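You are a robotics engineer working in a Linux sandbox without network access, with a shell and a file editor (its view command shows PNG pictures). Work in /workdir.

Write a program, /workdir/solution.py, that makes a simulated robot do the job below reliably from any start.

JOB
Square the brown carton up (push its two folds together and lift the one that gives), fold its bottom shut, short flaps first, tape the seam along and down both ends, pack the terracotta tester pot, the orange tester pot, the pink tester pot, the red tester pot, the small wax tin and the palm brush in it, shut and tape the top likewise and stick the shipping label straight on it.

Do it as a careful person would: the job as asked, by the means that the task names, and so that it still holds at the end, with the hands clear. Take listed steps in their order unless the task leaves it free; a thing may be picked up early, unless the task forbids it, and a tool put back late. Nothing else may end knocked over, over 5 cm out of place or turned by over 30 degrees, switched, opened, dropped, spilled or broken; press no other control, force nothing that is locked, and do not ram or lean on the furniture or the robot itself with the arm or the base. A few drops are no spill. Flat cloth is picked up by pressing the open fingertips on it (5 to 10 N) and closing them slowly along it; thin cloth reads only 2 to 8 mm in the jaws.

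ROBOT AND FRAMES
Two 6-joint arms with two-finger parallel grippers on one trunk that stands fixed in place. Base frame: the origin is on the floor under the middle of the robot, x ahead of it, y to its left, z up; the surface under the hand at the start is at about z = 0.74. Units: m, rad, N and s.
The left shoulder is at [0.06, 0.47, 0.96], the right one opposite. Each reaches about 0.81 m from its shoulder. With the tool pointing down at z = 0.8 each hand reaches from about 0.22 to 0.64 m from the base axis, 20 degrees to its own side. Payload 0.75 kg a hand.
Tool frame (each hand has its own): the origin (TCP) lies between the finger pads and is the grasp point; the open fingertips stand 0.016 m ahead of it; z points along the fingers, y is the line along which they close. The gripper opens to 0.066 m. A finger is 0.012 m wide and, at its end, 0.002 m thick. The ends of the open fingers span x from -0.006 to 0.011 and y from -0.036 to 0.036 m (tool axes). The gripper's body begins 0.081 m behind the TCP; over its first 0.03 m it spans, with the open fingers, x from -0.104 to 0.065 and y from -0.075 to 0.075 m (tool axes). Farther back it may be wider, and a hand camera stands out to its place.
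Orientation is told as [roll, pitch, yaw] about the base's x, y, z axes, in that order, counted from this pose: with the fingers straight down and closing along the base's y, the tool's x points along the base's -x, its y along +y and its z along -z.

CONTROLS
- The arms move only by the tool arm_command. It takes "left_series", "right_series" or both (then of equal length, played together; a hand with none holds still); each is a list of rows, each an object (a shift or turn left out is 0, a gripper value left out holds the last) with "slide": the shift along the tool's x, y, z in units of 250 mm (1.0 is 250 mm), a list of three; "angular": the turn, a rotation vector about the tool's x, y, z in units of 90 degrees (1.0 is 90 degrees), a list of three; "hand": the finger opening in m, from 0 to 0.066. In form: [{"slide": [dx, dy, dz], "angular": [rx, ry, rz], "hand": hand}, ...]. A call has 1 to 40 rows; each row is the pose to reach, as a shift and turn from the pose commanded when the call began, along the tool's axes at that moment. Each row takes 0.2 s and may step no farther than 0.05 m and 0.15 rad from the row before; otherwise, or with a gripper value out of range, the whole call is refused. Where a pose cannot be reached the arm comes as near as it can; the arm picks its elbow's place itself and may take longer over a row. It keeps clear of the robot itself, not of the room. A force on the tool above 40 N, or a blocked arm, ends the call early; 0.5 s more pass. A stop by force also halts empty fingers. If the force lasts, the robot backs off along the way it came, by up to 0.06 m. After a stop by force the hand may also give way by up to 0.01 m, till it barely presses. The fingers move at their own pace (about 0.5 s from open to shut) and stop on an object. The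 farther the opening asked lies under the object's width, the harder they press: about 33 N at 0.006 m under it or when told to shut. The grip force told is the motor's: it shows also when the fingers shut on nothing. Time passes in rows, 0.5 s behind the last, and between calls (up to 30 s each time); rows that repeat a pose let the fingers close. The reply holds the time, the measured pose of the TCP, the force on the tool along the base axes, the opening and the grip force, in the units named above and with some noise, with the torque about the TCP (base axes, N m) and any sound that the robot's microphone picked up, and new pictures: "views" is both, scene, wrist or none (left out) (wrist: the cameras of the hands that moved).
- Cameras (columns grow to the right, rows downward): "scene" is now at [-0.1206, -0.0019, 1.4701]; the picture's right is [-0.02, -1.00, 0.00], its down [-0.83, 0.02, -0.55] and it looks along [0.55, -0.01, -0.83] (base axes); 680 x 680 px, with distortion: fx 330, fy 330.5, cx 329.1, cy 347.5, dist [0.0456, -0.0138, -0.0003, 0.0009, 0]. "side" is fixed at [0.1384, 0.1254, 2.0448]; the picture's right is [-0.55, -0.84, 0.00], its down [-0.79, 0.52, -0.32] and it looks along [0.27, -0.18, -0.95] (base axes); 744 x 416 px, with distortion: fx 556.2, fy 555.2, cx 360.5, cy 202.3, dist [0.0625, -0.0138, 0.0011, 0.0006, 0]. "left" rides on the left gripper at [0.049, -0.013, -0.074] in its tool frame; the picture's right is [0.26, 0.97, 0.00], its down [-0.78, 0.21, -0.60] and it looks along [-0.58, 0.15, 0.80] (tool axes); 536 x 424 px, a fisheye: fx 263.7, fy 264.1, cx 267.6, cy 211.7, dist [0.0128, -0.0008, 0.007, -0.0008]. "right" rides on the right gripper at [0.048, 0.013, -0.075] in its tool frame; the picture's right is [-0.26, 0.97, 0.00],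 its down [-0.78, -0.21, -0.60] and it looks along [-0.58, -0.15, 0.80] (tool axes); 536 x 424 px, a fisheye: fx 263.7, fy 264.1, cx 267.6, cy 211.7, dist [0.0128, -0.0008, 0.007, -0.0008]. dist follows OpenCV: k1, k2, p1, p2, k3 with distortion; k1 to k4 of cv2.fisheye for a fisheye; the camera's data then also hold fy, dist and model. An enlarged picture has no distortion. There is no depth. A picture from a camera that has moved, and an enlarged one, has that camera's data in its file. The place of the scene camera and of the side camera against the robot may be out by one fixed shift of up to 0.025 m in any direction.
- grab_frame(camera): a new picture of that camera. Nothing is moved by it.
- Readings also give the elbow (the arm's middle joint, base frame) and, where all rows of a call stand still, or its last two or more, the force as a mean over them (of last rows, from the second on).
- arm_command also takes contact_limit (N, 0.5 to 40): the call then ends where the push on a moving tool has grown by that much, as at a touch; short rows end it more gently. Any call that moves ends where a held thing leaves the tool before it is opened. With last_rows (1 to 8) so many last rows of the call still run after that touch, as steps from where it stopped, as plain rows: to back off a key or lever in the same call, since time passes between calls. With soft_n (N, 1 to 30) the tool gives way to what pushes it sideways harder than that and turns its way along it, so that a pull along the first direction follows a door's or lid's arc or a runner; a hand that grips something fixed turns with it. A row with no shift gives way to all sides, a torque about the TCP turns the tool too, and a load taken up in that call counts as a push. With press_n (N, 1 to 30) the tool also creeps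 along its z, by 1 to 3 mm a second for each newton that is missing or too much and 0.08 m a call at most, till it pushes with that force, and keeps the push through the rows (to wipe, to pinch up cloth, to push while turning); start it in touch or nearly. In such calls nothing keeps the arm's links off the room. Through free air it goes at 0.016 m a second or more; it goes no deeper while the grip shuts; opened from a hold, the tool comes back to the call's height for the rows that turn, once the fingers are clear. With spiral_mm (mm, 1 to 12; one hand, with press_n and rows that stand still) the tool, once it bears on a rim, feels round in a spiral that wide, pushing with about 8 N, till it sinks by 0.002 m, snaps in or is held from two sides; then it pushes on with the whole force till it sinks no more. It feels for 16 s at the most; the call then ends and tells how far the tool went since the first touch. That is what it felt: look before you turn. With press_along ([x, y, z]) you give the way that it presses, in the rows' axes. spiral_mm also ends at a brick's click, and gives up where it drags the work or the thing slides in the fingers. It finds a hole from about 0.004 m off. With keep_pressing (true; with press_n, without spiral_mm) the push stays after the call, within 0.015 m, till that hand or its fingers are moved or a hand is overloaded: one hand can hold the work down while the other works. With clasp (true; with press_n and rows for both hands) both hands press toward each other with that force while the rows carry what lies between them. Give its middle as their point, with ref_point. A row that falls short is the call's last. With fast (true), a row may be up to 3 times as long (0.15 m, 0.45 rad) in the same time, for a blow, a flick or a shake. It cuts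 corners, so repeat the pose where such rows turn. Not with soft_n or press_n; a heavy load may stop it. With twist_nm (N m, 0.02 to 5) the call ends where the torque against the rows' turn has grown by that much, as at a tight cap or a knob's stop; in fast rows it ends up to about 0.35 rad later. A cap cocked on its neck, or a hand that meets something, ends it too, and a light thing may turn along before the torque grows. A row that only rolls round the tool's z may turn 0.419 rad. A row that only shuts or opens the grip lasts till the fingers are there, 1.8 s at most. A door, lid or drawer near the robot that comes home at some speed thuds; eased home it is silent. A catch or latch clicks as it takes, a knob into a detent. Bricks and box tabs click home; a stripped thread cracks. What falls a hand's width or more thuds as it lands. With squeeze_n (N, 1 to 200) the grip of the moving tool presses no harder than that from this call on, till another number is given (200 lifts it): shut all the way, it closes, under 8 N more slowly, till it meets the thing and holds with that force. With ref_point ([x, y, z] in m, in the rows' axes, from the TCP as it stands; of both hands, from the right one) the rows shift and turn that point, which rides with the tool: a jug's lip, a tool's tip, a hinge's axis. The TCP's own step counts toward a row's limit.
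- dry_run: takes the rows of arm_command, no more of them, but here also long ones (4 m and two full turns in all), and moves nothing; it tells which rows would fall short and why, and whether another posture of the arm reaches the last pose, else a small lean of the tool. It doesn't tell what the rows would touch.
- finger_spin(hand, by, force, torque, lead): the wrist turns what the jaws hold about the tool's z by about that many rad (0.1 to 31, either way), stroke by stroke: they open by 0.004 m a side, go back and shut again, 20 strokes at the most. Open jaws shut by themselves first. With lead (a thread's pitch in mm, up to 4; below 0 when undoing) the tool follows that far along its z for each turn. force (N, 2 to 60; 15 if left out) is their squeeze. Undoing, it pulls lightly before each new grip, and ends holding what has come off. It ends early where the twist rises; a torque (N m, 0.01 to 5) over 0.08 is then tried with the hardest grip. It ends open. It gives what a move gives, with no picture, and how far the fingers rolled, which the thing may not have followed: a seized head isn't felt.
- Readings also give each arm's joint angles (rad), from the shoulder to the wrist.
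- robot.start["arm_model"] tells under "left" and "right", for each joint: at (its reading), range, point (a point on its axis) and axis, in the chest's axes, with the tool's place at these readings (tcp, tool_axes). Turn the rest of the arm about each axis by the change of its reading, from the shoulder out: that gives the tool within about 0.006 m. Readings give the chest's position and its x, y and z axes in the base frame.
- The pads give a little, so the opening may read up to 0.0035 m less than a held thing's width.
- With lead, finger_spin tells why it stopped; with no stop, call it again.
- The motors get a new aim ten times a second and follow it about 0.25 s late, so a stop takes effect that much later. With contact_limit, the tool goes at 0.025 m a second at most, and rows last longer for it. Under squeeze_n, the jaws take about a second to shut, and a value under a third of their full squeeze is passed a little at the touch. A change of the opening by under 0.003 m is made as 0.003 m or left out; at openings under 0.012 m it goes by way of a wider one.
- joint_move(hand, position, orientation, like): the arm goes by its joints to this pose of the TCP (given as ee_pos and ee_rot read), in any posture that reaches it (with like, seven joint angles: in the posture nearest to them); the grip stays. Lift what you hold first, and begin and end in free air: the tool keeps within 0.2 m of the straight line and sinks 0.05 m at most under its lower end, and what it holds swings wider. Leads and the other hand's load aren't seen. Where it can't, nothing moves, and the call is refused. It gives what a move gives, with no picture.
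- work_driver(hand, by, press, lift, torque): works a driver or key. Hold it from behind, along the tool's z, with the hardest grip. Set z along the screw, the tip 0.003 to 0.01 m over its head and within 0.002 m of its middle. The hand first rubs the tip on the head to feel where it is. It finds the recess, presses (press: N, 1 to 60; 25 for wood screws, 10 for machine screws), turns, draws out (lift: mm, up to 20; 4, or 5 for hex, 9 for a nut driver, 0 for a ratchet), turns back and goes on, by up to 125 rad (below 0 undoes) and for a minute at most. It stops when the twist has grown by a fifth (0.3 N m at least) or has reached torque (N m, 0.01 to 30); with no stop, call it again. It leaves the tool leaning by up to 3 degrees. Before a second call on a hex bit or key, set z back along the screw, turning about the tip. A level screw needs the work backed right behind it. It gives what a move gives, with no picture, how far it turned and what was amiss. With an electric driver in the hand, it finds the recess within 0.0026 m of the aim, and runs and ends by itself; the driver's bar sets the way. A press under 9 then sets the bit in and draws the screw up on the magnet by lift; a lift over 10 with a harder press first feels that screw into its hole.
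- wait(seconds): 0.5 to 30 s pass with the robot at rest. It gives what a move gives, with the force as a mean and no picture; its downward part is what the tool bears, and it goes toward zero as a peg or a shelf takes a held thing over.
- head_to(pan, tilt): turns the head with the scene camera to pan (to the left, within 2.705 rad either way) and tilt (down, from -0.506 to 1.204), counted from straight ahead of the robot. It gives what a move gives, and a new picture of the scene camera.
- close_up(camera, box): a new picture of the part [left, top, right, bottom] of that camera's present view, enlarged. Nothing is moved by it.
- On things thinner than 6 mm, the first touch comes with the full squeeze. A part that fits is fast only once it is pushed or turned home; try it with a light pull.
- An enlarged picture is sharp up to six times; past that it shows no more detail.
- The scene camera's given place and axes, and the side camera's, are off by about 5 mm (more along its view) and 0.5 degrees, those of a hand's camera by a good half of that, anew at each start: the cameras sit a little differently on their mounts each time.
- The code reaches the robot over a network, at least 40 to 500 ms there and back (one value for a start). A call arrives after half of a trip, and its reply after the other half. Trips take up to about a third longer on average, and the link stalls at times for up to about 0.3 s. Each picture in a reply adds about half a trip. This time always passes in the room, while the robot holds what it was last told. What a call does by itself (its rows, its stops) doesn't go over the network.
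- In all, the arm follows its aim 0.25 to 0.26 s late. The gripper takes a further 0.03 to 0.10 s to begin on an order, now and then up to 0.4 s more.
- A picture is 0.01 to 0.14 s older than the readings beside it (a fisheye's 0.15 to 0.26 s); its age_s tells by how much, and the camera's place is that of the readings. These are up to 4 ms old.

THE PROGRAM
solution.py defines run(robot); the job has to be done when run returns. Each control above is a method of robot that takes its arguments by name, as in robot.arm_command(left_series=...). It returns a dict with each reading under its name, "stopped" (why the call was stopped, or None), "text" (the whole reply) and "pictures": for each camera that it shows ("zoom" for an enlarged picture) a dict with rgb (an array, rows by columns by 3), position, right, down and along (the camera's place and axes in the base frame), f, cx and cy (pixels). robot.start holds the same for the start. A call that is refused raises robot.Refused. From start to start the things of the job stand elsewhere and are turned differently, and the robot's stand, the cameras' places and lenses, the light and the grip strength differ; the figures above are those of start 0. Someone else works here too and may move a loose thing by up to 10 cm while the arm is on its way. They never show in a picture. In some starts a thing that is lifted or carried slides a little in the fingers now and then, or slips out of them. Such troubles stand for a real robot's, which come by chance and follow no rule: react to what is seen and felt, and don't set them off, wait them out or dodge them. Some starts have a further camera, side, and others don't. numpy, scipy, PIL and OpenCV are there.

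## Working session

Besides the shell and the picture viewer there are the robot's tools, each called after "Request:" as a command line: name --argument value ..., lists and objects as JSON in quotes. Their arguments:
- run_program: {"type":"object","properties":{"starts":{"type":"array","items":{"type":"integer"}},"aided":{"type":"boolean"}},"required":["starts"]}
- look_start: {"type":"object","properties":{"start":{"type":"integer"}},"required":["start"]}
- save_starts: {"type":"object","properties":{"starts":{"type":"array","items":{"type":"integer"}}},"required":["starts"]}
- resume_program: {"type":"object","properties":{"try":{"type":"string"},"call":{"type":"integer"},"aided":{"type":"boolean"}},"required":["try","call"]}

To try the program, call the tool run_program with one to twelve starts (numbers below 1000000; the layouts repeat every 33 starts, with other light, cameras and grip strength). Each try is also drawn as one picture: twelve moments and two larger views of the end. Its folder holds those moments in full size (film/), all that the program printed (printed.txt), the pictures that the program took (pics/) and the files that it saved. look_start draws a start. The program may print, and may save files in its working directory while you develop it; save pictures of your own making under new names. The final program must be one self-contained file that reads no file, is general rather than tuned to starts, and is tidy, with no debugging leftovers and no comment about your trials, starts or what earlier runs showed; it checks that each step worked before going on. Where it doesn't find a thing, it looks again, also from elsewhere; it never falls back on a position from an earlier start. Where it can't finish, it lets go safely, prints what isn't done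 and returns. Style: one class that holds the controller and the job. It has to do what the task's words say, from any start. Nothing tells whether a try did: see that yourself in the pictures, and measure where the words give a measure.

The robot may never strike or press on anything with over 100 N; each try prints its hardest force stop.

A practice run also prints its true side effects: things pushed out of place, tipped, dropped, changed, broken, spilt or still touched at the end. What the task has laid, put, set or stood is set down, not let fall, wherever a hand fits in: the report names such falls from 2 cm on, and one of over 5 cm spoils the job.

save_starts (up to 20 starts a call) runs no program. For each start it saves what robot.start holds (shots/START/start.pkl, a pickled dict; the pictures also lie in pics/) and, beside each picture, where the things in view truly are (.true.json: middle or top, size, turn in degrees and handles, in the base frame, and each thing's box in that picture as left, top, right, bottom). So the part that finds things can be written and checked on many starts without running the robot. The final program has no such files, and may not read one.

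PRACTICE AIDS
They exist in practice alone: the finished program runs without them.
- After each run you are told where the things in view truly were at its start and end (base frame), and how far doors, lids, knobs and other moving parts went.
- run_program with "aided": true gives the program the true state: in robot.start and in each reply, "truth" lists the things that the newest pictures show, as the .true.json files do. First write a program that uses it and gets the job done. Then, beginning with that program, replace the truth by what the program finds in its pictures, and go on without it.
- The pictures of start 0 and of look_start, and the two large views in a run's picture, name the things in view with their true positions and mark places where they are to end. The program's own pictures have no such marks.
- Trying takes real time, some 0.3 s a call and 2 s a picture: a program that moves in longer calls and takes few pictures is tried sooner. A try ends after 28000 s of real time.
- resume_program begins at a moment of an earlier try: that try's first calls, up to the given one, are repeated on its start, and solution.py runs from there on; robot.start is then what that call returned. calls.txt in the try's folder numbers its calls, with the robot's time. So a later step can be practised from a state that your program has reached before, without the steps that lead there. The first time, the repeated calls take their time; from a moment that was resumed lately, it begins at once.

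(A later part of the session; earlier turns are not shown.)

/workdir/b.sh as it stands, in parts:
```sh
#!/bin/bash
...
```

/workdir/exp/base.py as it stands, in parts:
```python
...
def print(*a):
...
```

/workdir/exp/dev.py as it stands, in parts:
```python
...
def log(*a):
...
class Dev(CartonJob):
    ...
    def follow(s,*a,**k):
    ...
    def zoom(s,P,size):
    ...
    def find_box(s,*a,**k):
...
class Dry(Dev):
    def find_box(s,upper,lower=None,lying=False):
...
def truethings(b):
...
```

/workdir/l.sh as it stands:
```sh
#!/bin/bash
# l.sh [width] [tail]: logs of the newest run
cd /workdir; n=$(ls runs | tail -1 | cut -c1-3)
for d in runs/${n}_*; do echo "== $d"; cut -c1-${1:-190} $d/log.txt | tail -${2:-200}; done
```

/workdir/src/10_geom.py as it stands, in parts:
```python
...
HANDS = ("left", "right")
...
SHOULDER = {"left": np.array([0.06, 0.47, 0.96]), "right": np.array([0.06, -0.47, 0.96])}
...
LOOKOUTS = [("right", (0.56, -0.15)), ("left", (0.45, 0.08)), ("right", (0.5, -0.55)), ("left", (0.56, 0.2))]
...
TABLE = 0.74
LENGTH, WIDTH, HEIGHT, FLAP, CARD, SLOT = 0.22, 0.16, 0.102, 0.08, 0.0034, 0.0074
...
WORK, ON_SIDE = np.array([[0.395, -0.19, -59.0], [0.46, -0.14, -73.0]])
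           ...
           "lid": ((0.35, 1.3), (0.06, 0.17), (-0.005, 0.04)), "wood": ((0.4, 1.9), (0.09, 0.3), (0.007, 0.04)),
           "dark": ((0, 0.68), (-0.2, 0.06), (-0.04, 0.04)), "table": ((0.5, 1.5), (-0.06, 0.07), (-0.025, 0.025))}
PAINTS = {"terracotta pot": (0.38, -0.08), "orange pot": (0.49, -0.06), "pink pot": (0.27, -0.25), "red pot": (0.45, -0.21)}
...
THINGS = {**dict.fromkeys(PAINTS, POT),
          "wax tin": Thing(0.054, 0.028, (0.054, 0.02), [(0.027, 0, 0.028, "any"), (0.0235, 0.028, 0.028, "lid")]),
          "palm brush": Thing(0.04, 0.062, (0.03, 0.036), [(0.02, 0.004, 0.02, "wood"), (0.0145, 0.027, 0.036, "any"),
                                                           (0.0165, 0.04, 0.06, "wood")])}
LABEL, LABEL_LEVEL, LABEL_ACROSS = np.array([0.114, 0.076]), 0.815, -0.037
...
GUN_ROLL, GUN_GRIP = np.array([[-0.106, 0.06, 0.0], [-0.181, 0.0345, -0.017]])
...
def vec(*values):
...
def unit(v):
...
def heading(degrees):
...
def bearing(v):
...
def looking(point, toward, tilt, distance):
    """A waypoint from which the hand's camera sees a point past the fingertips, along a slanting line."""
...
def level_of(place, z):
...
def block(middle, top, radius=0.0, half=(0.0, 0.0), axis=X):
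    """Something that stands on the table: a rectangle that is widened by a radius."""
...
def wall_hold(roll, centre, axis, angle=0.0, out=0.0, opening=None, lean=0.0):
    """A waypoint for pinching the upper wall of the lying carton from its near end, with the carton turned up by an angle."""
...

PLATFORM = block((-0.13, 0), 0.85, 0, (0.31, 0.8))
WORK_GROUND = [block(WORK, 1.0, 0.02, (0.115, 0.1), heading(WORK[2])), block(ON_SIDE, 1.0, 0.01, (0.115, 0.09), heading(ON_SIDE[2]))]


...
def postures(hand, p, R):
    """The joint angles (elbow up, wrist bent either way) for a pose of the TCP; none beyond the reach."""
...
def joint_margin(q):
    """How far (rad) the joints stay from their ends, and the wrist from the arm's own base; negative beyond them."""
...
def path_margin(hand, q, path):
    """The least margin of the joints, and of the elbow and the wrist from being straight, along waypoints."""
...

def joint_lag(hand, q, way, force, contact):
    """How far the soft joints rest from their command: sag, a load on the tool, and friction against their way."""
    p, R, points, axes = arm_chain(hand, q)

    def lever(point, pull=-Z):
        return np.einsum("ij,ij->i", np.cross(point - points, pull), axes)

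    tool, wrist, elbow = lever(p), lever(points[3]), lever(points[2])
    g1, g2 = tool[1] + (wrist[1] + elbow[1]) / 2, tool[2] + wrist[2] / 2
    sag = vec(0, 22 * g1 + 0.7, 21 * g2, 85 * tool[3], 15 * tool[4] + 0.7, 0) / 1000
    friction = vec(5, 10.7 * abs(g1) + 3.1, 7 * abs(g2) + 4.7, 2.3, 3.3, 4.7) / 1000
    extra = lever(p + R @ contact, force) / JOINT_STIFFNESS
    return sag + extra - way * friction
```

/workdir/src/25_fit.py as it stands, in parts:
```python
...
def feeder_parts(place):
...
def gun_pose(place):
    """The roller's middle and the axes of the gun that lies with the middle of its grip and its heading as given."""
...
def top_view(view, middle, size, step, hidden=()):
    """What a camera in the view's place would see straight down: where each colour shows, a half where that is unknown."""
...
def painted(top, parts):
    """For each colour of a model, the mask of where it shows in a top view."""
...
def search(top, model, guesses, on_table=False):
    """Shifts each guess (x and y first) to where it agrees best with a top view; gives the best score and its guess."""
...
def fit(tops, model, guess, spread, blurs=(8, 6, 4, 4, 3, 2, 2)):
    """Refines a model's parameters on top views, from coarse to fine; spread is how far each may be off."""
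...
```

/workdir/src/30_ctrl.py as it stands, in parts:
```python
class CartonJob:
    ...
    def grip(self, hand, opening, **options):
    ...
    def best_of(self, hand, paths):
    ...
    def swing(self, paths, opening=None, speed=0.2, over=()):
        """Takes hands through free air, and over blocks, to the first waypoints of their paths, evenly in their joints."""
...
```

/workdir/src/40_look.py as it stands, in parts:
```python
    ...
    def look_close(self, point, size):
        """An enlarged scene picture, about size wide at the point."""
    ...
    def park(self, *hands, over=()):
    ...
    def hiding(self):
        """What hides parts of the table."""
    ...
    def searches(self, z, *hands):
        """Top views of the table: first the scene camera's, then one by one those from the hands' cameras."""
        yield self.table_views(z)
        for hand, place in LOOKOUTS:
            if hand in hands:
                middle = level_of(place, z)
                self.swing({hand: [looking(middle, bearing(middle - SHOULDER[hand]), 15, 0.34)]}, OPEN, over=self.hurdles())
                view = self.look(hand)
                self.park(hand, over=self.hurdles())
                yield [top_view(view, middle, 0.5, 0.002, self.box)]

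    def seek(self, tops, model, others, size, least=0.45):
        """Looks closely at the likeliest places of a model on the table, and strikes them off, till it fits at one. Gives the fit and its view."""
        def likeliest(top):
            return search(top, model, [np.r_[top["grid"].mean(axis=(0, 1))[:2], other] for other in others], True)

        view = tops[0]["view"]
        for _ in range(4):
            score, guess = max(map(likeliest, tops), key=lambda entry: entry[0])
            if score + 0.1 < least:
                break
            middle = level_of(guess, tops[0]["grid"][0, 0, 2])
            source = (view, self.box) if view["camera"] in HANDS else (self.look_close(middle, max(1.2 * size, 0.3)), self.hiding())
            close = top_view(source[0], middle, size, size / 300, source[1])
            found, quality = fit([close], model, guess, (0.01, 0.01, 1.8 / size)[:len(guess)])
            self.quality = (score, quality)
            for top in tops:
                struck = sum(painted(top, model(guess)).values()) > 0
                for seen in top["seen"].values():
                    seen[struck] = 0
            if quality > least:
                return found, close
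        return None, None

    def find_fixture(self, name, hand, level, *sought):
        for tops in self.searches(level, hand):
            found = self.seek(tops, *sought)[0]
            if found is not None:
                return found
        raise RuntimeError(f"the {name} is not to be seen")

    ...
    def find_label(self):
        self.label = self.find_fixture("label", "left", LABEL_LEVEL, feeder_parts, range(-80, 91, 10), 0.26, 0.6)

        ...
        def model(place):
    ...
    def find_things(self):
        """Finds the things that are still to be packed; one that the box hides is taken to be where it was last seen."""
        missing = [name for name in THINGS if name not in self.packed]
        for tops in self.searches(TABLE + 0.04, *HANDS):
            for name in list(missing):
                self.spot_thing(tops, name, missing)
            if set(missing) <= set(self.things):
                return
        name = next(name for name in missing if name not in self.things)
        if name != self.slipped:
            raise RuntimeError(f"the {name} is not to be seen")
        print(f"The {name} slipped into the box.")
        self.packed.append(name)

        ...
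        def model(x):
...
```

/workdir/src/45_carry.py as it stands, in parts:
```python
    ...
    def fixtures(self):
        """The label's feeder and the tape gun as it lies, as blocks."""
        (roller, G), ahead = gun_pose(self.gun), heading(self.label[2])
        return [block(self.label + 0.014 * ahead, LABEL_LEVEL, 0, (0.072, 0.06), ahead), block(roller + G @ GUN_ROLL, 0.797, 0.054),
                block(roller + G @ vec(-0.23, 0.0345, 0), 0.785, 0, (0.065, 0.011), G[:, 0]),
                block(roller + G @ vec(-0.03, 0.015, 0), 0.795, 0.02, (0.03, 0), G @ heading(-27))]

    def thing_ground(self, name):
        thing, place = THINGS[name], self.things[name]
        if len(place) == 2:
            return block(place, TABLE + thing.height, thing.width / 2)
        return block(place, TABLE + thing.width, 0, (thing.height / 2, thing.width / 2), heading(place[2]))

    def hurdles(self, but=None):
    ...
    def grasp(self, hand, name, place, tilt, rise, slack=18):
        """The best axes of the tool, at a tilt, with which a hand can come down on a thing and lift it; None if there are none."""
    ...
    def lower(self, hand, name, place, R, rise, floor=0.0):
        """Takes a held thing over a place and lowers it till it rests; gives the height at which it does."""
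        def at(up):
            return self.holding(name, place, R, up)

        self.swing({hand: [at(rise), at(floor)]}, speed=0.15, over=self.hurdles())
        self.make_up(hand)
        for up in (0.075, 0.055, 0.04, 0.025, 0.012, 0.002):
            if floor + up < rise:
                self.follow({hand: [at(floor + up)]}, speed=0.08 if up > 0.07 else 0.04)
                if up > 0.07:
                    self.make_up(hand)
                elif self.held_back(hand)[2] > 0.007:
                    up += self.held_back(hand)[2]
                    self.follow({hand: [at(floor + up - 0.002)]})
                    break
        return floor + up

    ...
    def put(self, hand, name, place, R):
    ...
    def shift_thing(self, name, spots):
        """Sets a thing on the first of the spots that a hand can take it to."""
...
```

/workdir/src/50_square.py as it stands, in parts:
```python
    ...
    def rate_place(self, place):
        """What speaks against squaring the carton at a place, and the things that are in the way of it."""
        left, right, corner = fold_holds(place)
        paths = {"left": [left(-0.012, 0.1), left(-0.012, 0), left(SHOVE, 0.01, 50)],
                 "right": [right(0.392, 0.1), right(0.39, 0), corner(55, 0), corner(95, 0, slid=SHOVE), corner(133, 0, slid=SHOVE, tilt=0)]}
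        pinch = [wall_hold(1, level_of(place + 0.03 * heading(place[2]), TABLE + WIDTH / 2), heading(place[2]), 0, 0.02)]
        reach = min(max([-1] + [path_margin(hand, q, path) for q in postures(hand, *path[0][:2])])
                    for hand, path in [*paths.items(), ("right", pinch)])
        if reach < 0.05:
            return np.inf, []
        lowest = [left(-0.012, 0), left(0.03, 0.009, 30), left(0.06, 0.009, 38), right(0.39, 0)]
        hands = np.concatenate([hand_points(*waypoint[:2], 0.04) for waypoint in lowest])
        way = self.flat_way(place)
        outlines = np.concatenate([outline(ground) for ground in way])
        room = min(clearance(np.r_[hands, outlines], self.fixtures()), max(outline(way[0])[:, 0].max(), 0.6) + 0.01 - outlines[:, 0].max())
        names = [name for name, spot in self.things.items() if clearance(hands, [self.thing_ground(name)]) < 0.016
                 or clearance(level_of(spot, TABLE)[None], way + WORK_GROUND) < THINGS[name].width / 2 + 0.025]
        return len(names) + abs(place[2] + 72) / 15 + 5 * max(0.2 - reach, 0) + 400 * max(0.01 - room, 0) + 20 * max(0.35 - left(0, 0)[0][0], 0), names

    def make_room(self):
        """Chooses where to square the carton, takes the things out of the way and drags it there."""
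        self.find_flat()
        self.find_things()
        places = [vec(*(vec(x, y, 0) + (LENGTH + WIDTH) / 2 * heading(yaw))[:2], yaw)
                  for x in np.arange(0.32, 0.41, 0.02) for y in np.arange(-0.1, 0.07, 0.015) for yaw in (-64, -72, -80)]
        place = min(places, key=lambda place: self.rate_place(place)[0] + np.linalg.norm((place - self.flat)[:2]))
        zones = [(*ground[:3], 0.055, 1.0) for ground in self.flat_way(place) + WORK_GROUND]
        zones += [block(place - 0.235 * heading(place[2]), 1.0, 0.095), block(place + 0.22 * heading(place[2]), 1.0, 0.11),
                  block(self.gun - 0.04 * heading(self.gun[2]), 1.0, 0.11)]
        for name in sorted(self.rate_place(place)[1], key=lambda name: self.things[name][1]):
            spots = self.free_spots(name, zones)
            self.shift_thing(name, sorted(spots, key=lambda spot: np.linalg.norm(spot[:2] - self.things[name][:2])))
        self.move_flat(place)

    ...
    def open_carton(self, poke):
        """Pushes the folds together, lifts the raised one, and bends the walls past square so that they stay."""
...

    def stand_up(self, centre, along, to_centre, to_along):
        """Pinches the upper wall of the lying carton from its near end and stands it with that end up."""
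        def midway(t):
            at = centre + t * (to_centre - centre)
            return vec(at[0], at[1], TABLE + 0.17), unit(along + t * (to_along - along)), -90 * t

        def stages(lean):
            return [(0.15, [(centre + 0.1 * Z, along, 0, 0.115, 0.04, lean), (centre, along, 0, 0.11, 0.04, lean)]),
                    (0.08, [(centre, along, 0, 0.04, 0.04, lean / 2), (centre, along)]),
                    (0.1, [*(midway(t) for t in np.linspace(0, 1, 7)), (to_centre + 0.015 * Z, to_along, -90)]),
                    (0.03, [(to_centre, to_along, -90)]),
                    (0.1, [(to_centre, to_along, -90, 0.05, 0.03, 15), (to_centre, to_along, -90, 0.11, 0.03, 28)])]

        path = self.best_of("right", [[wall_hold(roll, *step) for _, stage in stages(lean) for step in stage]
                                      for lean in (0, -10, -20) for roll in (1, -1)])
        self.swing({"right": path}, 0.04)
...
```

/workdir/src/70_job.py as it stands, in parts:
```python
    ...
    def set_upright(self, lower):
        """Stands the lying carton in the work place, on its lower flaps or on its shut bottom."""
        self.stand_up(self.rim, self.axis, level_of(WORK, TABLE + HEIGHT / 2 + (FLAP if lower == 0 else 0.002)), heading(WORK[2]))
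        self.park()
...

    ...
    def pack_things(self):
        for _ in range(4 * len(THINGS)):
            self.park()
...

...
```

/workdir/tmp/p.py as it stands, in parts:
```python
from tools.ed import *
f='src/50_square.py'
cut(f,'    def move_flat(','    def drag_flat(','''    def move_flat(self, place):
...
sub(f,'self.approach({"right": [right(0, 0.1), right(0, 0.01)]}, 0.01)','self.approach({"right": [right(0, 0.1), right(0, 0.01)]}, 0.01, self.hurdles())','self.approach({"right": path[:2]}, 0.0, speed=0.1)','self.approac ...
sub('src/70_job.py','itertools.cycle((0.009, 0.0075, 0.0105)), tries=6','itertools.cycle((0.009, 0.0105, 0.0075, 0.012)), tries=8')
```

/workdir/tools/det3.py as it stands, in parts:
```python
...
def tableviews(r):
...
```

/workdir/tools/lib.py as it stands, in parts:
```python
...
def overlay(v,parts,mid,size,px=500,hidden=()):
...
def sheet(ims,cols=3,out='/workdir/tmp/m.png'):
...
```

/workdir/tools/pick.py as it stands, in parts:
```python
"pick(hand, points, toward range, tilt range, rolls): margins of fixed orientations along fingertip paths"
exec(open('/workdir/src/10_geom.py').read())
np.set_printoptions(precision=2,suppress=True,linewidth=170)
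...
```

View /workdir/tmp/m.png

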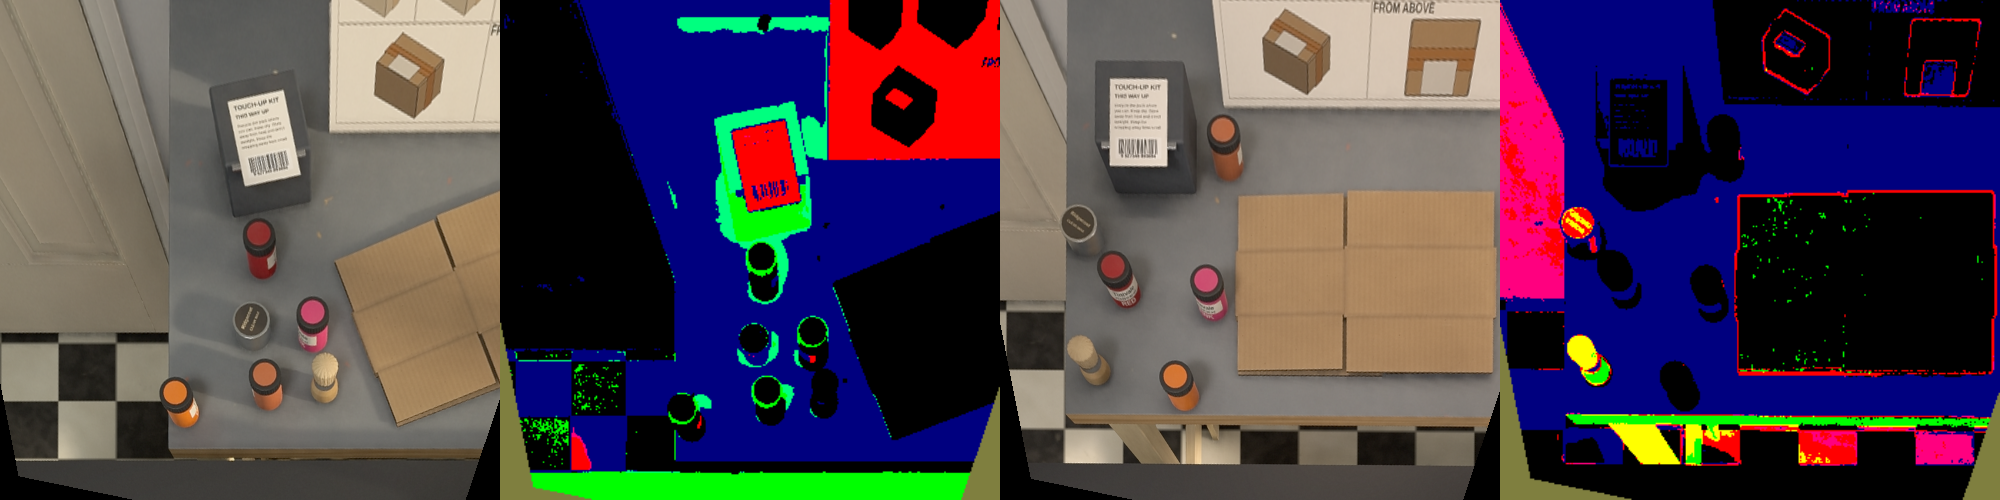

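```bash
cd /workdir && cat > tmp/d.py <<'E'
exec(open('/workdir/tools/det3.py').read().split("if __name__")[0])
ims=[]
V=tableviews('102_14'); v=V[-1][0]; g=vec(.616,.056,10); mid=level_of(g,.815)
top=top_view(v,mid,.26,.26/300); x,q=fit([top],feeder_parts,g,(.01,.01,7)); print(x,q)
ims.append(overlay(v,feeder_parts(x),mid,.26,400)); ims.append(cv2.resize((255*np.dstack([top['seen']['paper'],top['seen']['dark'],top['seen']['table']*.5])).astype(np.uint8)[::-1,::-1],(400,400)))
m=painted(top,feeder_parts(x)); print({c:np.percentile(top['tones'][k>0],[20,50,80],axis=0) for c,k in m.items()})
sheet(ims,2)
E
python3 tmp/d.py; cat > exp/e79.py <<'E'
def script(b):
    name='palm brush'; b.quiet=False
    r=b.release
    b.things[name]=vec(.451,.018)
    spot=vec(.29,-.63)
    b.shift_thing(name,[spot])
E
sed -n '/^16[0-9]\|^17\|^18[0-5]/p' runs/102_start10/calls.txt | cut -c1-120 | head -40
```

```text
[ 0.616  0.057 11.943] 0.5777184
{'dark': array([[ 0.535, -0.011, -0.004],
       [ 0.716, -0.003, -0.002],
       [ 0.772,  0.007,  0.001]]), 'paper': array([[2.056, 0.032, 0.001],
       [2.651, 0.04 , 0.002],
       [2.76 , 0.042, 0.003]])}
17 25.7 s grab_frame
160 268.3 s joint_move
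161 268.4 s close_up
162 268.6 s close_up
163 276.0 s arm_command
164 276.8 s joint_move
165 277.7 s arm_command
166 278.7 s arm_command
167 278.8 s grab_frame
168 279.9 s arm_command
169 281.0 s arm_command
170 282.2 s arm_command
171 284.4 s arm_command
172 285.4 s arm_command
173 286.2 s arm_command
174 295.0 s arm_command
175 297.2 s arm_command
176 298.0 s joint_move
177 299.0 s arm_command
178 300.0 s arm_command
179 301.1 s arm_command
180 302.1 s arm_command
181 303.5 s arm_command
182 305.1 s arm_command
183 308.7 s arm_command
184 309.6 s joint_move
185 309.7 s close_up
```

View /workdir/tmp/m.png

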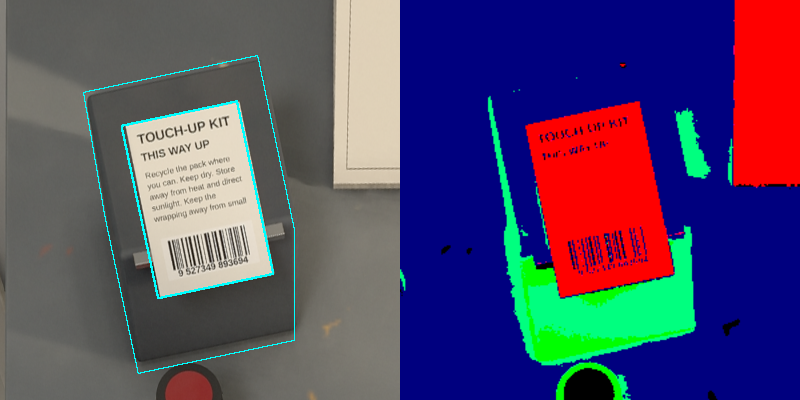

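```bash
cd /workdir && cat > exp/e79.py <<'E'
def script(b):
    name='palm brush'; spot=vec(.29,-.63); R=b.carried[3]; tilt=round(np.degrees(np.arccos(-R[2,2])))
    P=b.grasp('right',name,spot,tilt,.09,3); log(tilt,bearing(P[:,2]),bearing(R[:,2]))
    b.quiet=False; b.truth=lambda:truethings(b); Dev.SKIP+=('truth',)
    b.zoom(b.aim['right'][0],.25)
    b.watch=(level_of(spot,.79),.25)
    b.put('right',name,spot,P); b.park('right',over=b.hurdles()); b.zoom(*b.watch)
E
./b.sh e79 102_10 174
```

```text
runs/102_start10 174
DRY t=13 ok
```

Request:
resume_program --try "102_start10" --call 174 --aided true

```text
start 10: the program ran to its end; ended at 311 s after 18 calls; force stops 0; side effects: none; picture: runs/120_start10/film.png
truly, at the start (base frame, m): brown carton middle [0.4, -0.239, 0.742], turned -92.0 degrees; terracotta tester pot middle [0.291, -0.038, 0.766], turned 125.0 degrees; brown carton inside top [0.355, -0.237, 0.823], turned -92.0 degrees; orange tester pot middle [0.296, 0.068, 0.766], turned -113.0 degrees; pink tester pot middle [0.454, -0.08, 0.766], turned -100.0 degrees; red tester pot middle [0.604, -0.139, 0.766], turned 10.0 degrees; small wax tin middle [0.378, 0.01, 0.754], turned 71.0 degrees; palm brush middle [0.452, 0.023, 0.771], turned 101.0 degrees; shipping label middle [0.596, 0.044, 0.815], turned -107.0 degrees; brown carton back wall middle [0.393, -0.398, 0.751], turned to 178.0 degrees (shut 90.0, open 0.0); brown carton left bottom flap middle [0.314, -0.205, 0.748], turned to 0.0 degrees (shut 90.0, open 0.0); brown carton back top flap middle [0.484, -0.402, 0.751], turned to 0.0 degrees (shut 90.0, open 0.0); brown carton left wall middle [0.401, -0.208, 0.748], turned to 2.0 degrees (shut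 90.0, open 0.0); brown carton back bottom flap middle [0.302, -0.394, 0.751], turned to 0.0 degrees (shut 90.0, open 0.0); label feeder middle [0.621, 0.037, 0.777], turned -107.0 degrees; brown carton front top flap middle [0.491, -0.242, 0.742], turned to 0.0 degrees (shut 90.0, open 0.0)
truly, at the end (base frame, m): brown carton middle [0.4, -0.239, 0.742], turned -92.0 degrees; terracotta tester pot middle [0.295, -0.547, 0.766], turned 8.0 degrees; brown carton inside top [0.355, -0.237, 0.823], turned -92.0 degrees; orange tester pot middle [0.296, 0.068, 0.766], turned -113.0 degrees; pink tester pot middle [0.612, -0.423, 0.766], turned -140.0 degrees; red tester pot middle [0.613, -0.09, 0.766], turned 14.0 degrees; small wax tin middle [0.611, -0.509, 0.754], turned 57.0 degrees; palm brush middle [0.296, -0.628, 0.771], turned -21.0 degrees; shipping label middle [0.596, 0.044, 0.815], turned -107.0 degrees; brown carton back bottom flap middle [0.302, -0.394, 0.751], turned to 0.0 degrees (shut 90.0, open 0.0); brown carton back wall middle [0.393, -0.398, 0.751], turned to 178.0 degrees (shut 90.0, open 0.0); brown carton back top flap middle [0.484, -0.402, 0.751], turned to 0.0 degrees (shut 90.0, open 0.0); red tape gun middle [0.518, -0.61, 0.769], turned 0.0 degrees; brown carton front bottom flap middle [0.308, -0.235, 0.742], turned to 0.0 degrees (shut 90.0, open 0.0); brown carton left bottom flap middle [0.314, -0.205, 0.748], turned to 0.0 degrees (shut 90.0, open 0.0); spindle middle [0.365, -0.865, 0.808], turned -90.0 degrees
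truly, parts that move: brown carton back wall turns from 90 (shut) to 0 (open) degrees: 178 at the start, 178 to 178 on the way, 178 at the end; brown carton left bottom flap turns from 90 (shut) to 0 (open) degrees: 0 at the start, 0 to 0 on the way, 0 at the end; brown carton back top flap turns from 90 (shut) to 0 (open) degrees: 0 at the start, 0 to 0 on the way, 0 at the end; brown carton left wall turns from 90 (shut) to 0 (open) degrees: 2 at the start, 2 to 2 on the way, 2 at the end; brown carton back bottom flap turns from 90 (shut) to 0 (open) degrees: 0 at the start, 0 to 0 on the way, 0 at the end; brown carton front top flap turns from 90 (shut) to 0 (open) degrees: 0 at the start, 0 to 0 on the way, 0 at the end; brown carton front bottom flap turns from 90 (shut) to 0 (open) degrees: 0 at the start, 0 to 0 on the way, 0 at the end; brown carton left top flap turns from 90 (shut) to 0 (open) degrees: 0 at the start, 0 to 0 on the way, 0 at the end
```

```bash
cd /workdir && ./l.sh 150 70 | grep -v " pot \|wax"; python3 tools/m.py last -k zoom -c 4 -s 330
```

```text
== runs/120_start10
15 -70.8244891569568 51.32239309440115
     palm brush [0.422, -0.595, 0.853] 6
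#176 t=298 r tip=[ 0.291 -0.635  0.805] d=[ 1 -3  2] dR=[0 0 0] F=[0 0 4] o=30.4 g=21
#178 t=299 r tip=[ 0.292 -0.629  0.804] d=[2 3 0] dR=[0 0 0] F=[-4  2  1] o=30.4 g=21
     palm brush [0.295, -0.629, 0.814] 1
#180 t=300 r tip=[ 0.294 -0.629  0.793] d=[3 3 0] dR=[0 0 0] F=[1 0 3] o=30.4 g=21
     palm brush [0.296, -0.629, 0.804] 1
#182 t=302 r tip=[ 0.294 -0.628  0.78 ] d=[3 3 0] dR=[0 0 0] F=[ 2 -1  4] o=30.4 g=21
     palm brush [0.296, -0.628, 0.79] 1
#184 t=303 r tip=[ 0.294 -0.628  0.771] d=[3 4 1] dR=[0 0 1] F=[1 0 3] o=30.4 g=21
     palm brush [0.296, -0.628, 0.782] 1
  #185 lowered to 2 at [ 290 -630]
#186 t=305 r tip=[ 0.294 -0.628  0.771] d=[3 4 1] dR=[0 0 0] F=[1 0 3] o=49.5 g=0
     palm brush [0.296, -0.628, 0.771] 0
#188 t=306 r tip=[ 0.295 -0.63   0.86 ] d=[4 2 2] dR=[0 0 0] F=[ 1  0 -4] o=49.5 g=0
     palm brush [0.296, -0.628, 0.771] 0
#190 t=310 r tip=[ 0.275 -0.52   0.983] d=[-1  0 -1] dR=[0 0 0] F=[ 1  0 -4] o=66.0 g=0
     palm brush [0.296, -0.628, 0.771] 0
end #192 t=311 real=17
runs/120_start10 8
```

View /workdir/tmp/m.png

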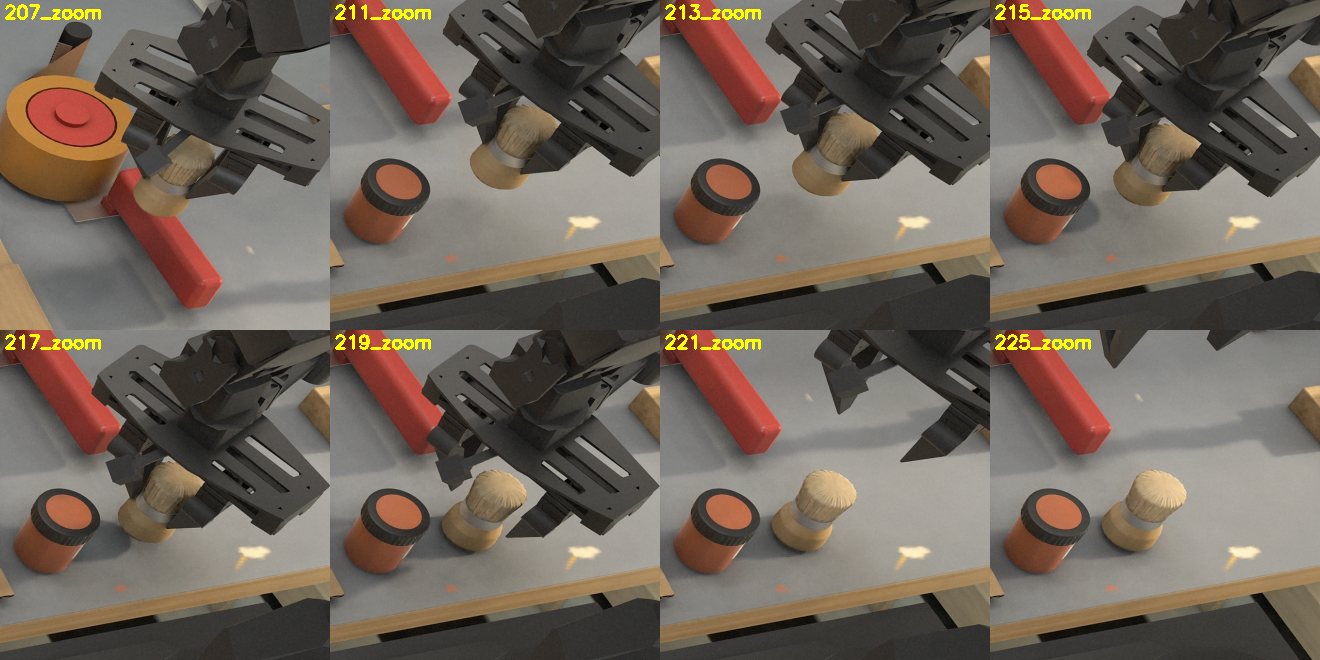

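```bash
cd /workdir && cat > tmp/e.py <<'E'
from tools.ed import *
sub('src/10_geom.py','"dark": ((0, 0.68)','"dark": ((0, 0.82)')
f='src/40_look.py'
cut(f,'    def seek(','    def find_fixture','''    def seek(self, tops, model, others, size, least=0.45):
        """Looks closely at the likeliest places of a model on the table till it fits at one, which is struck off. Gives the fit and its view."""
        def likeliest(top):
            return search(top, model, [np.r_[top["grid"].mean(axis=(0, 1))[:2], other] for other in others], True)

        def without(top, place):
            free = sum(painted(top, model(place)).values()) == 0
            return dict(top, seen={colour: seen * free for colour, seen in top["seen"].items()})

        view, left = tops[0]["view"], tops
        for _ in range(4):
            score, guess = max(map(likeliest, left), key=lambda entry: entry[0])
            if score + 0.1 < least:
                break
            middle = level_of(guess, tops[0]["grid"][0, 0, 2])
            source = (view, self.box) if view["camera"] in HANDS else (self.look_close(middle, max(1.2 * size, 0.3)), self.hiding())
            close = top_view(source[0], middle, size, size / 300, source[1])
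            found, quality = fit([close], model, guess, (0.01, 0.01, 1.8 / size)[:len(guess)])
            self.quality = (score, quality)
            if quality > least:
                tops[:] = [without(top, found) for top in tops]
                return found, close
            left = [without(top, guess) for top in left]
        return None, None

''')
sub(f,'range(-80, 91, 10), 0.26, 0.6)','range(-80, 91, 10), 0.26, 0.55)','SHOULDER[hand]), 15, 0.34)','SHOULDER[hand]), 25, 0.33)',
'''        if name != self.slipped:
''','''        if name != self.slipped:
            self.upset = True
''')
f='src/45_carry.py'
cut(f,'''        (roller, G), ahead = gun_pose''','''    def thing_ground''','''        blocks = []
        if self.label is not None:
            blocks += [block(self.label + 0.014 * heading(self.label[2]), LABEL_LEVEL, 0, (0.072, 0.06), heading(self.label[2]))]
        if self.gun is not None:
            roller, G = gun_pose(self.gun)
            blocks += [block(roller + G @ GUN_ROLL, 0.797, 0.054), block(roller + G @ vec(-0.23, 0.0345, 0), 0.785, 0, (0.065, 0.011), G[:, 0]),
                       block(roller + G @ vec(-0.03, 0.015, 0), 0.795, 0.02, (0.03, 0), G @ heading(-27))]
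        return blocks

''')
sub(f,'(0.075, 0.055, 0.04, 0.025, 0.012, 0.002)','(0.075, 0.055, 0.04, 0.025, 0.012, 0.001, -0.009, -0.016)')
sub('src/70_job.py','''        for _ in range(4 * len(THINGS)):''','''        for _ in range(4 * len(THINGS)):''')
E
PYTHONPATH=. python3 tmp/e.py; cat > tmp/k.py <<'E'
exec(open('/workdir/tools/lib.py').read())
for hand,place in LOOKOUTS:
    print(hand,place,[round(max([joint_margin(q) for q in postures(hand,*looking(level_of(place,z),bearing(level_of(place,z)-SHOULDER[hand]),25,.33))]+[-1]),2) for z in (.768,.815)])
def paths(centre,along,leans):
    to_centre=level_of(WORK,TABLE+HEIGHT/2+FLAP); to_along=heading(WORK[2])
    def midway(t):
        at = centre + t * (to_centre - centre)
        return vec(at[0], at[1], TABLE + 0.17), unit(along + t * (to_along - along)), -90 * t
    def stages(lean):
        return [(0.15, [(centre + 0.1 * Z, along, 0, 0.115, 0.04, lean), (centre, along, 0, 0.11, 0.04, lean)]),
                (0.08, [(centre, along, 0, 0.04, 0.04, lean / 2), (centre, along)]),
                (0.1, [*(midway(t) for t in np.linspace(0, 1, 7)), (to_centre + 0.015 * Z, to_along, -90)]),
                (0.03, [(to_centre, to_along, -90)]),
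                (0.1, [(to_centre, to_along, -90, 0.05, 0.03, 15), (to_centre, to_along, -90, 0.11, 0.03, 28)])]
    return [((lean,roll),[wall_hold(roll, *step) for _, stage in stages(lean) for step in stage]) for lean in leans for roll in (1,-1)]
for yaw in (-60,-70,-82):
  print(yaw)
  for x in (.40,.43,.46,.49):
    s=''
    for y in (-.31,-.28,-.25,-.22,-.19,-.16):
        r=max((max([-1]+[path_margin('right',q,p) for q in postures('right',*p[0][:2])]),k) for k,p in paths(vec(x,y,.82),heading(yaw),(0,-10,-20,-30,-38)))
        s+=' %5.2f(%3d,%2d)'%(r[0],*r[1])
    print(x,s)
E
python3 tmp/k.py | sed 's/np.float64//g'; grep -n "flat\|box" runs/102_start2/log.txt | tail -4 | cut -c1-120; grep -h "stand_up" runs/102_start*/log.txt | grep 0.871 | cut -c1-90
```

```text
right (0.56, -0.15) [(0.78), (0.66)]
left (0.45, 0.08) [(0.91), (0.76)]
right (0.5, -0.55) [(1.02), (0.86)]
left (0.56, 0.2) [(0.88), (0.72)]
-60
0.4  -0.09(-38,-1) -0.10(-20,-1)  0.06(-30,-1)  0.14(-30,-1)  0.18(-30,-1)  0.20(-20,-1)
0.43   0.01(-38,-1)  0.08(-38,-1) -0.03(-20,-1)  0.10(-20,-1)  0.15(-20,-1)  0.17(-10,-1)
0.46   0.08(-38,-1)  0.07(-30, 1)  0.07(-30, 1)  0.01(-20,-1)  0.12(-20,-1)  0.15(-10,-1)
0.49   0.09(-38,-1)  0.08(-38, 1)  0.07(-20,-1) -0.06(  0,-1)  0.04(  0,-1)  0.13(  0,-1)
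-70
0.4  -0.05(-20,-1)  0.04(-20,-1)  0.13(-20,-1)  0.23(-20,-1)  0.25(-10,-1)  0.26(-10,-1)
0.43   0.05(-30,-1)  0.12(-20,-1)  0.19(-20,-1)  0.21(-30,-1)  0.23(-20,-1)  0.25(-10,-1)
0.46   0.02(-20,-1)  0.14(-30,-1)  0.17(-30,-1)  0.19(-10,-1)  0.21(-38,-1)  0.23(-10,-1)
0.49  -0.05(-20,-1)  0.08(-20,-1)  0.15(-20,-1)  0.17(-20,-1)  0.19(-38,-1)  0.21(-10,-1)
-82
0.4   0.08(-30,-1)  0.18(-10,-1)  0.27(-10,-1)  0.27(  0,-1)  0.27(  0,-1)  0.27(  0,-1)
0.43   0.15(-30,-1)  0.24(-30,-1)  0.27(-10,-1)  0.27(  0,-1)  0.27(  0,-1)  0.27(  0,-1)
0.46   0.21(-20,-1)  0.24(-30,-1)  0.26(-10,-1)  0.27(  0,-1)  0.27(  0,-1)  0.27(  0,-1)
0.49   0.20(-20,-1)  0.22(-10,-1)  0.24(-10,-1)  0.26(  0,-1)  0.27(  0,-1)  0.27(  0,-1)
26:#163 t=289 real=245 > drag_flat [-0.004 -0.03   0.   ]
27:  #170 flat [  0.428  -0.242 -60.577] err 8 2 0.8
29:  #175 flat [  0.427  -0.242 -60.396] err 8 2 1.0
30:  #191 box [ 0.445 -0.265  0.823] -60.4 q 0.88 skew -3.9 [-7  1  1 -2] err 3 10 0 0.2 n5
#156 t=357 real=304 > stand_up [ 0.409 -0.244  0.823] [ 0.232 -0.973  0.   ] [ 0.395 -0.19
#241 t=474 real=401 > stand_up [ 0.422 -0.225  0.823] [ 0.093 -0.996  0.   ] [ 0.395 -0.19
#220 t=475 real=387 > stand_up [ 0.409 -0.233  0.823] [ 0.259 -0.966  0.   ] [ 0.395 -0.19
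#223 t=410 real=343 > stand_up [ 0.357 -0.262  0.823] [ 0.126 -0.992  0.   ] [ 0.395 -0.19
#191 t=383 real=326 > stand_up [ 0.445 -0.265  0.823] [ 0.494 -0.87   0.   ] [ 0.395 -0.19
#163 t=362 real=304 > stand_up [ 0.422 -0.25   0.823] [ 0.235 -0.972  0.   ] [ 0.395 -0.19
#186 t=371 real=318 > stand_up [ 0.402 -0.168  0.823] [ 0.369 -0.93   0.   ] [ 0.395 -0.19
```

```bash
cd /workdir && cat > tmp/e.py <<'E'
from tools.ed import *
sub('src/10_geom.py','''

PLATFORM = block(''','''

def standing_up(centre, along, level):
    """Paths that pinch the lying carton's upper wall (waypoint 3), set it in the work place with its middle at a level (12) and leave it."""
    goal, ahead = level_of(WORK, level), heading(WORK[2])
    carrying = [(level_of(centre + t * (goal - centre), TABLE + 0.17), unit(along + t * (ahead - along)), -90 * t) for t in np.linspace(0, 1, 7)]
    setting = [(goal + 0.015 * Z, ahead, -90), (goal, ahead, -90), (goal, ahead, -90, 0.05, 0.03, 15), (goal, ahead, -90, 0.11, 0.03, 28)]
    return [[wall_hold(roll, *step) for step in [(centre + 0.1 * Z, along, 0, 0.115, 0.04, lean), (centre, along, 0, 0.11, 0.04, lean),
                                                 (centre, along, 0, 0.04, 0.04, lean / 2), (centre, along)] + carrying + setting]
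            for lean in (0, -10, -20, -30) for roll in (1, -1)]


PLATFORM = block(''')
f='src/50_square.py'
cut(f,'    def stand_up(',None,'''    def stand_up(self, level):
        """Pinches the upper wall of the lying carton from its near end and stands it in the work place with that end up."""
        path = self.best_of("right", standing_up(self.rim, self.axis, level))
        self.swing({"right": path}, 0.04)
        self.follow({"right": path[:2]})
        self.follow({"right": path[2:4]}, speed=0.08)
        self.grip("right", 0.0)
        self.follow({"right": path[4:12]}, speed=0.1)
        self.follow({"right": path[12:13]}, speed=0.03)
        self.grip("right", 0.03)
        self.follow({"right": path[13:]}, speed=0.1)
''')
cut(f,'''        pinch = [wall_hold(1''','''        if reach < 0.05''','''        reach = min(best_margin(hand, [path]) for hand, path in paths.items())
''')
sub(f,'''        place = min(places, key=lambda place: self.rate_place(place)[0] + np.linalg.norm((place - self.flat)[:2]))
''','''        places.sort(key=lambda place: self.rate_place(place)[0] + np.linalg.norm((place - self.flat)[:2]))
        place = next(filter(can_stand_up, places))
''','for yaw in (-64, -72, -80)]','for yaw in (-66, -73, -80)]',
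'''drags it there."""
''','''drags it there."""
        def can_stand_up(place):
            centre = level_of(place, TABLE + WIDTH / 2) + 0.03 * heading(place[2])
            return best_margin("right", standing_up(centre, heading(place[2] + 4), TABLE + HEIGHT / 2 + FLAP)) > 0.1

''')
sub('src/10_geom.py','''def joint_lag(''','''def best_margin(hand, paths):
    return max((path_margin(hand, q, path) for path in paths for q in postures(hand, *path[0][:2])), default=-1.0)


def joint_lag(''')
sub('src/70_job.py','self.stand_up(self.rim, self.axis, level_of(WORK, TABLE + HEIGHT / 2 + (FLAP if lower == 0 else 0.002)), heading(WORK[2]))','self.stand_up(TABLE + HEIGHT / 2 + (FLAP if lower == 0 else 0.002))')
E
PYTHONPATH=. python3 tmp/e.py; sed -n 20,36p runs/102_start3/log.txt | cut -c1-200; cat > exp/e80.py <<'E'
def script(b):
    f=b.follow; b.quiet=False
    b.watch=(level_of(b.flat,.8),.5)
    b.open_carton(.0105); b.find_box([0]*4,0,lying=True)
E
./b.sh e80 102_3 170
```

```text
  #134 flat [  0.462  -0.216 -69.962] err -3 -1 0.2
#134 t=276 real=229 > drag_flat [-0.004  0.011  0.   ]
  #141 flat [  0.459  -0.198 -70.237] err -3 0 0.4
#141 t=294 real=241 > open_carton 0.009
  #146 flat [  0.459  -0.197 -70.081] err -3 0 0.6
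#152 !! open_carton: the folds didn't give
#152 t=325 real=269 > let_go left
#156 t=336 real=276 > let_go right
  #161 flat [  0.464  -0.205 -69.501] err -2 -1 0.6
  seeks  71/89 70/87 69/89 61/82 73/68 52/70
  #169 things ter[310,42]e[-4,-1] red[387,132]e[-3,0] ora[288,152]e[-4,0] wax[495,122]e[-2,1] pal[285,-387]e[-5,-3] pin[610,-46]e[-1,0]
  #170 flat [  0.464  -0.205 -69.51 ] err -2 -1 0.6
#170 t=344 real=292 > open_carton 0.01
  #175 flat [  0.464  -0.205 -69.488] err -2 -1 0.6
  #191 box [ 0.489 -0.277  0.823] -70.1 q 0.86 skew 46.6 [1 7 1 1] err -1 -6 29 -1.3 n4
  @191 brown carton [0.473, -0.22, 0.742] y-69.0 t0 | red tape gun [0.455, -0.582, 0.769] y-12.0 t0 | Bb=0 Bw=140 Fb=0 Lb=0 Rb=-0
#191 t=432 real=350 > let_go left
runs/102_start3 170
DRY t=74 ok
```

Request:
resume_program --try "102_start3" --call 170 --aided true

```text
start 3: the program ran to its end; ended at 438 s after 31 calls; force stops 0; side effects: none; picture: runs/121_start3/film.png
truly, at the start (base frame, m): brown carton middle [0.402, -0.207, 0.742], turned -60.0 degrees; terracotta tester pot middle [0.314, 0.043, 0.766], turned -68.0 degrees; brown carton inside top [0.364, -0.229, 0.823], turned -60.0 degrees; orange tester pot middle [0.292, 0.152, 0.766], turned -49.0 degrees; pink tester pot middle [0.423, 0.022, 0.766], turned -81.0 degrees; red tester pot middle [0.39, 0.132, 0.766], turned -46.0 degrees; small wax tin middle [0.497, 0.121, 0.754], turned 28.0 degrees; palm brush middle [0.534, -0.029, 0.771], turned -21.0 degrees; shipping label middle [0.621, 0.074, 0.815], turned -90.0 degrees; brown carton left bottom flap middle [0.311, -0.224, 0.748], turned to 0.0 degrees (shut 90.0, open 0.0); brown carton left wall middle [0.387, -0.181, 0.748], turned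 to 2.0 degrees (shut 90.0, open 0.0); brown carton front bottom flap middle [0.323, -0.252, 0.742], turned to 0.0 degrees (shut 90.0, open 0.0); brown carton left top flap middle [0.463, -0.137, 0.748], turned to 0.0 degrees (shut 90.0, open 0.0); brown carton back bottom flap middle [0.403, -0.391, 0.751], turned to 0.0 degrees (shut 90.0, open 0.0); brown carton front top flap middle [0.481, -0.161, 0.742], turned to 0.0 degrees (shut 90.0, open 0.0); brown carton back wall middle [0.482, -0.345, 0.751], turned to 178.0 degrees (shut 90.0, open 0.0)
truly, at the end (base frame, m): brown carton middle [0.472, -0.22, 0.742], turned -68.0 degrees; terracotta tester pot middle [0.314, 0.043, 0.766], turned -68.0 degrees; brown carton inside top [0.43, -0.236, 0.823], turned -68.0 degrees; orange tester pot middle [0.292, 0.152, 0.766], turned -49.0 degrees; pink tester pot middle [0.611, -0.046, 0.766], turned -85.0 degrees; red tester pot middle [0.39, 0.132, 0.766], turned -46.0 degrees; small wax tin middle [0.497, 0.121, 0.754], turned 28.0 degrees; palm brush middle [0.29, -0.384, 0.771], turned 8.0 degrees; shipping label middle [0.621, 0.074, 0.815], turned -90.0 degrees; brown carton back bottom flap middle [0.431, -0.364, 0.852], turned to 0.1 degrees (shut 90.0, open 0.0); brown carton right bottom flap middle [0.453, -0.411, 0.795], turned to -0.0 degrees (shut 90.0, open 0.0); red tape gun middle [0.455, -0.582, 0.769], turned -12.0 degrees; brown carton back wall middle [0.516, -0.331, 0.852], turned to 138.3 degrees (shut 90.0, open 0.0); spindle middle [0.365, -0.815, 0.808], turned -90.0 degrees; brown carton left bottom flap middle [0.372, -0.204, 0.798], turned to 0.0 degrees (shut 90.0, open 0.0); brown carton front bottom flap middle [0.387, -0.254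, 0.742], turned to 0.1 degrees (shut 90.0, open 0.0)
truly, parts that move: brown carton left bottom flap turns from 90 (shut) to 0 (open) degrees: 0 at the start, 0 to 0 on the way, 0 at the end; brown carton left wall turns from 90 (shut) to 0 (open) degrees: 2 at the start, 2 to 98.6 on the way, 41.7 at the end; brown carton front bottom flap turns from 90 (shut) to 0 (open) degrees: 0 at the start, 0 to 0.1 on the way, 0.1 at the end; brown carton left top flap turns from 90 (shut) to 0 (open) degrees: 0 at the start, 0 to 0 on the way, 0 at the end; brown carton back bottom flap turns from 90 (shut) to 0 (open) degrees: 0 at the start, 0 to 0.1 on the way, 0.1 at the end; brown carton front top flap turns from 90 (shut) to 0 (open) degrees: 0 at the start, 0 to 0.1 on the way, 0.1 at the end; brown carton back wall turns from 90 (shut) to 0 (open) degrees: 178 at the start, 81.4 to 178 on the way, 138.3 at the end; brown carton back top flap turns from 90 (shut) to 0 (open) degrees: 0 at the start, -0.5 to 0 on the way, -0.4 at the end
```

```bash
cd /workdir && ./l.sh 130 70 | sed 's/brown carton.*| B/B/; s/red tape.*| B/B/'; python3 tools/m.py last -k zoom -c 5 -s 320
```

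```text
== runs/121_start3
#170 t=350 real=0 > open_carton 0.01
#171 t=356 l tip=[ 0.391 -0.017  0.839] d=[-2 -1 -1] dR=[0 0 0] F=[-8 10  0] o=30.1 g=0
#173 t=361 r tip=[ 0.529 -0.381  0.848] d=[-1  1  2] dR=[0 0 0] F=[-10   0   1] o=30.1 g=0
  #175 flat [  0.464  -0.205 -69.482] err -2 -1 0.6
#176 t=365 l tip=[ 0.394 -0.018  0.744] d=[0 0 1] dR=[0 0 0] F=[-4  6  3] o=39.9 g=0
#176 t=365 r tip=[ 0.527 -0.378  0.749] d=[-2  0 -2] dR=[0 0 0] F=[-2  0  4] o=30.1 g=0
  @177 Bb=0 Bt=-0 Bw=178 Fb=0 Lb=0 Lt=0 Lw=2
#178 t=367 l tip=[ 0.394 -0.018  0.741] d=[0 0 0] dR=[0 0 0] F=[-4  8  6] o=40.3 g=0
#178 t=367 r tip=[ 0.528 -0.379  0.746] d=[-1 -1 -1] dR=[0 0 0] F=[0 0 8] o=29.4 g=0
  @179 Bb=0 Bt=-0 Bw=178 Fb=0 Lb=0 Lt=0 Lw=2
#180 t=369 l tip=[ 0.396 -0.021  0.741] d=[0 2 0] dR=[0 0 0] F=[-6 12  3] o=39.9 g=0
#180 t=369 r tip=[ 0.525 -0.371  0.754] d=[-1  1 -3] dR=[0 0 0] F=[11  0 -6] o=30.1 g=0
  @181 Bb=0 Bt=-0 Bw=178 Fb=0 Lb=0 Lt=0 Lw=2
#182 t=372 l tip=[ 0.397 -0.022  0.741] d=[-2  9  0] dR=[1 1 0] F=[-16  26  13] o=39.9 g=0
#182 t=372 r tip=[ 0.523 -0.37   0.756] d=[ 13 -40  -1] dR=[-1 -1 -4] F=[ 12 -12  -4] o=31.8 g=6
  @183 Bb=0 Bt=-0 Bw=178 Lb=0 Lt=0 Lw=2 Rb=-0
#184 t=376 r tip=[ 0.519 -0.353  0.866] d=[ 12 -32   2] dR=[-1 -1 -3] F=[  4 -10  -2] o=31.1 g=4
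  @185 Bb=0 Bt=-0 Bw=168 Lb=0 Lt=0 Lw=12 Rb=-0
#186 t=381 l tip=[ 0.436 -0.123  0.744] d=[ 1  5 -6] dR=[1 0 0] F=[-7 10  7] o=39.9 g=0
#186 t=381 r tip=[ 0.505 -0.31   0.909] d=[ 3 -3  5] dR=[ 0 -1 -1] F=[ 1 -2  0] o=30.1 g=0
  @187 Bt=-0 Bw=83 Lb=0 Lt=0 Lw=97 Rt=-0 Rw=97
#188 t=384 r tip=[ 0.502 -0.305  0.907] d=[ 4 -9  3] dR=[ 0  0 -1] F=[ 0 -4  5] o=29.4 g=0
  @189 Bb=0 Bt=-0 Bw=81 Lb=0 Lt=0 Lw=99 Rw=99
#190 t=388 l tip=[0.379 0.019 0.939] d=[-1  0 -1] dR=[0 0 0] F=[-1  1 -5] o=39.9 g=0
  @191 Bb=0 Bt=-0 Bw=138 Lb=0 Lt=0 Lw=42 Rb=-0
#192 t=391 r tip=[ 0.467 -0.221  0.86 ] d=[-2 -1 -4] dR=[0 1 0] F=[ 1 -1  2] o=30.1 g=0
  @193 Bb=0 Bt=-0 Bw=138 Ft=0 Lb=0 Lt=0 Lw=42
#195 t=427 r tip=[ 0.497 -0.296  0.963] d=[-1  0 -1] dR=[0 0 0] F=[ 2  2 -4] o=30.1 g=0
  @196 Bb=0 Bt=-0 Bw=138 Lb=0 Lt=0 Lw=42 Rb=-0
#197 t=432 l tip=[0.295 0.42  0.985] d=[0 0 1] dR=[0 0 0] F=[ 6 -2  3] o=66.1 g=0
#199 t=437 r tip=[ 0.275 -0.52   0.984] d=[0 0 0] dR=[0 0 0] F=[5 0 2] o=66.1 g=0
  #201 box [ 0.489 -0.276  0.823] -69.5 q 0.86 skew 45.4 [0 7 0 1] err -1 -5 27 -1.1 n4
  @201 Bb=0 Bw=138 Fb=0 Lb=0 Rb=-0
end #201 t=438 real=61
runs/121_start3 13
```

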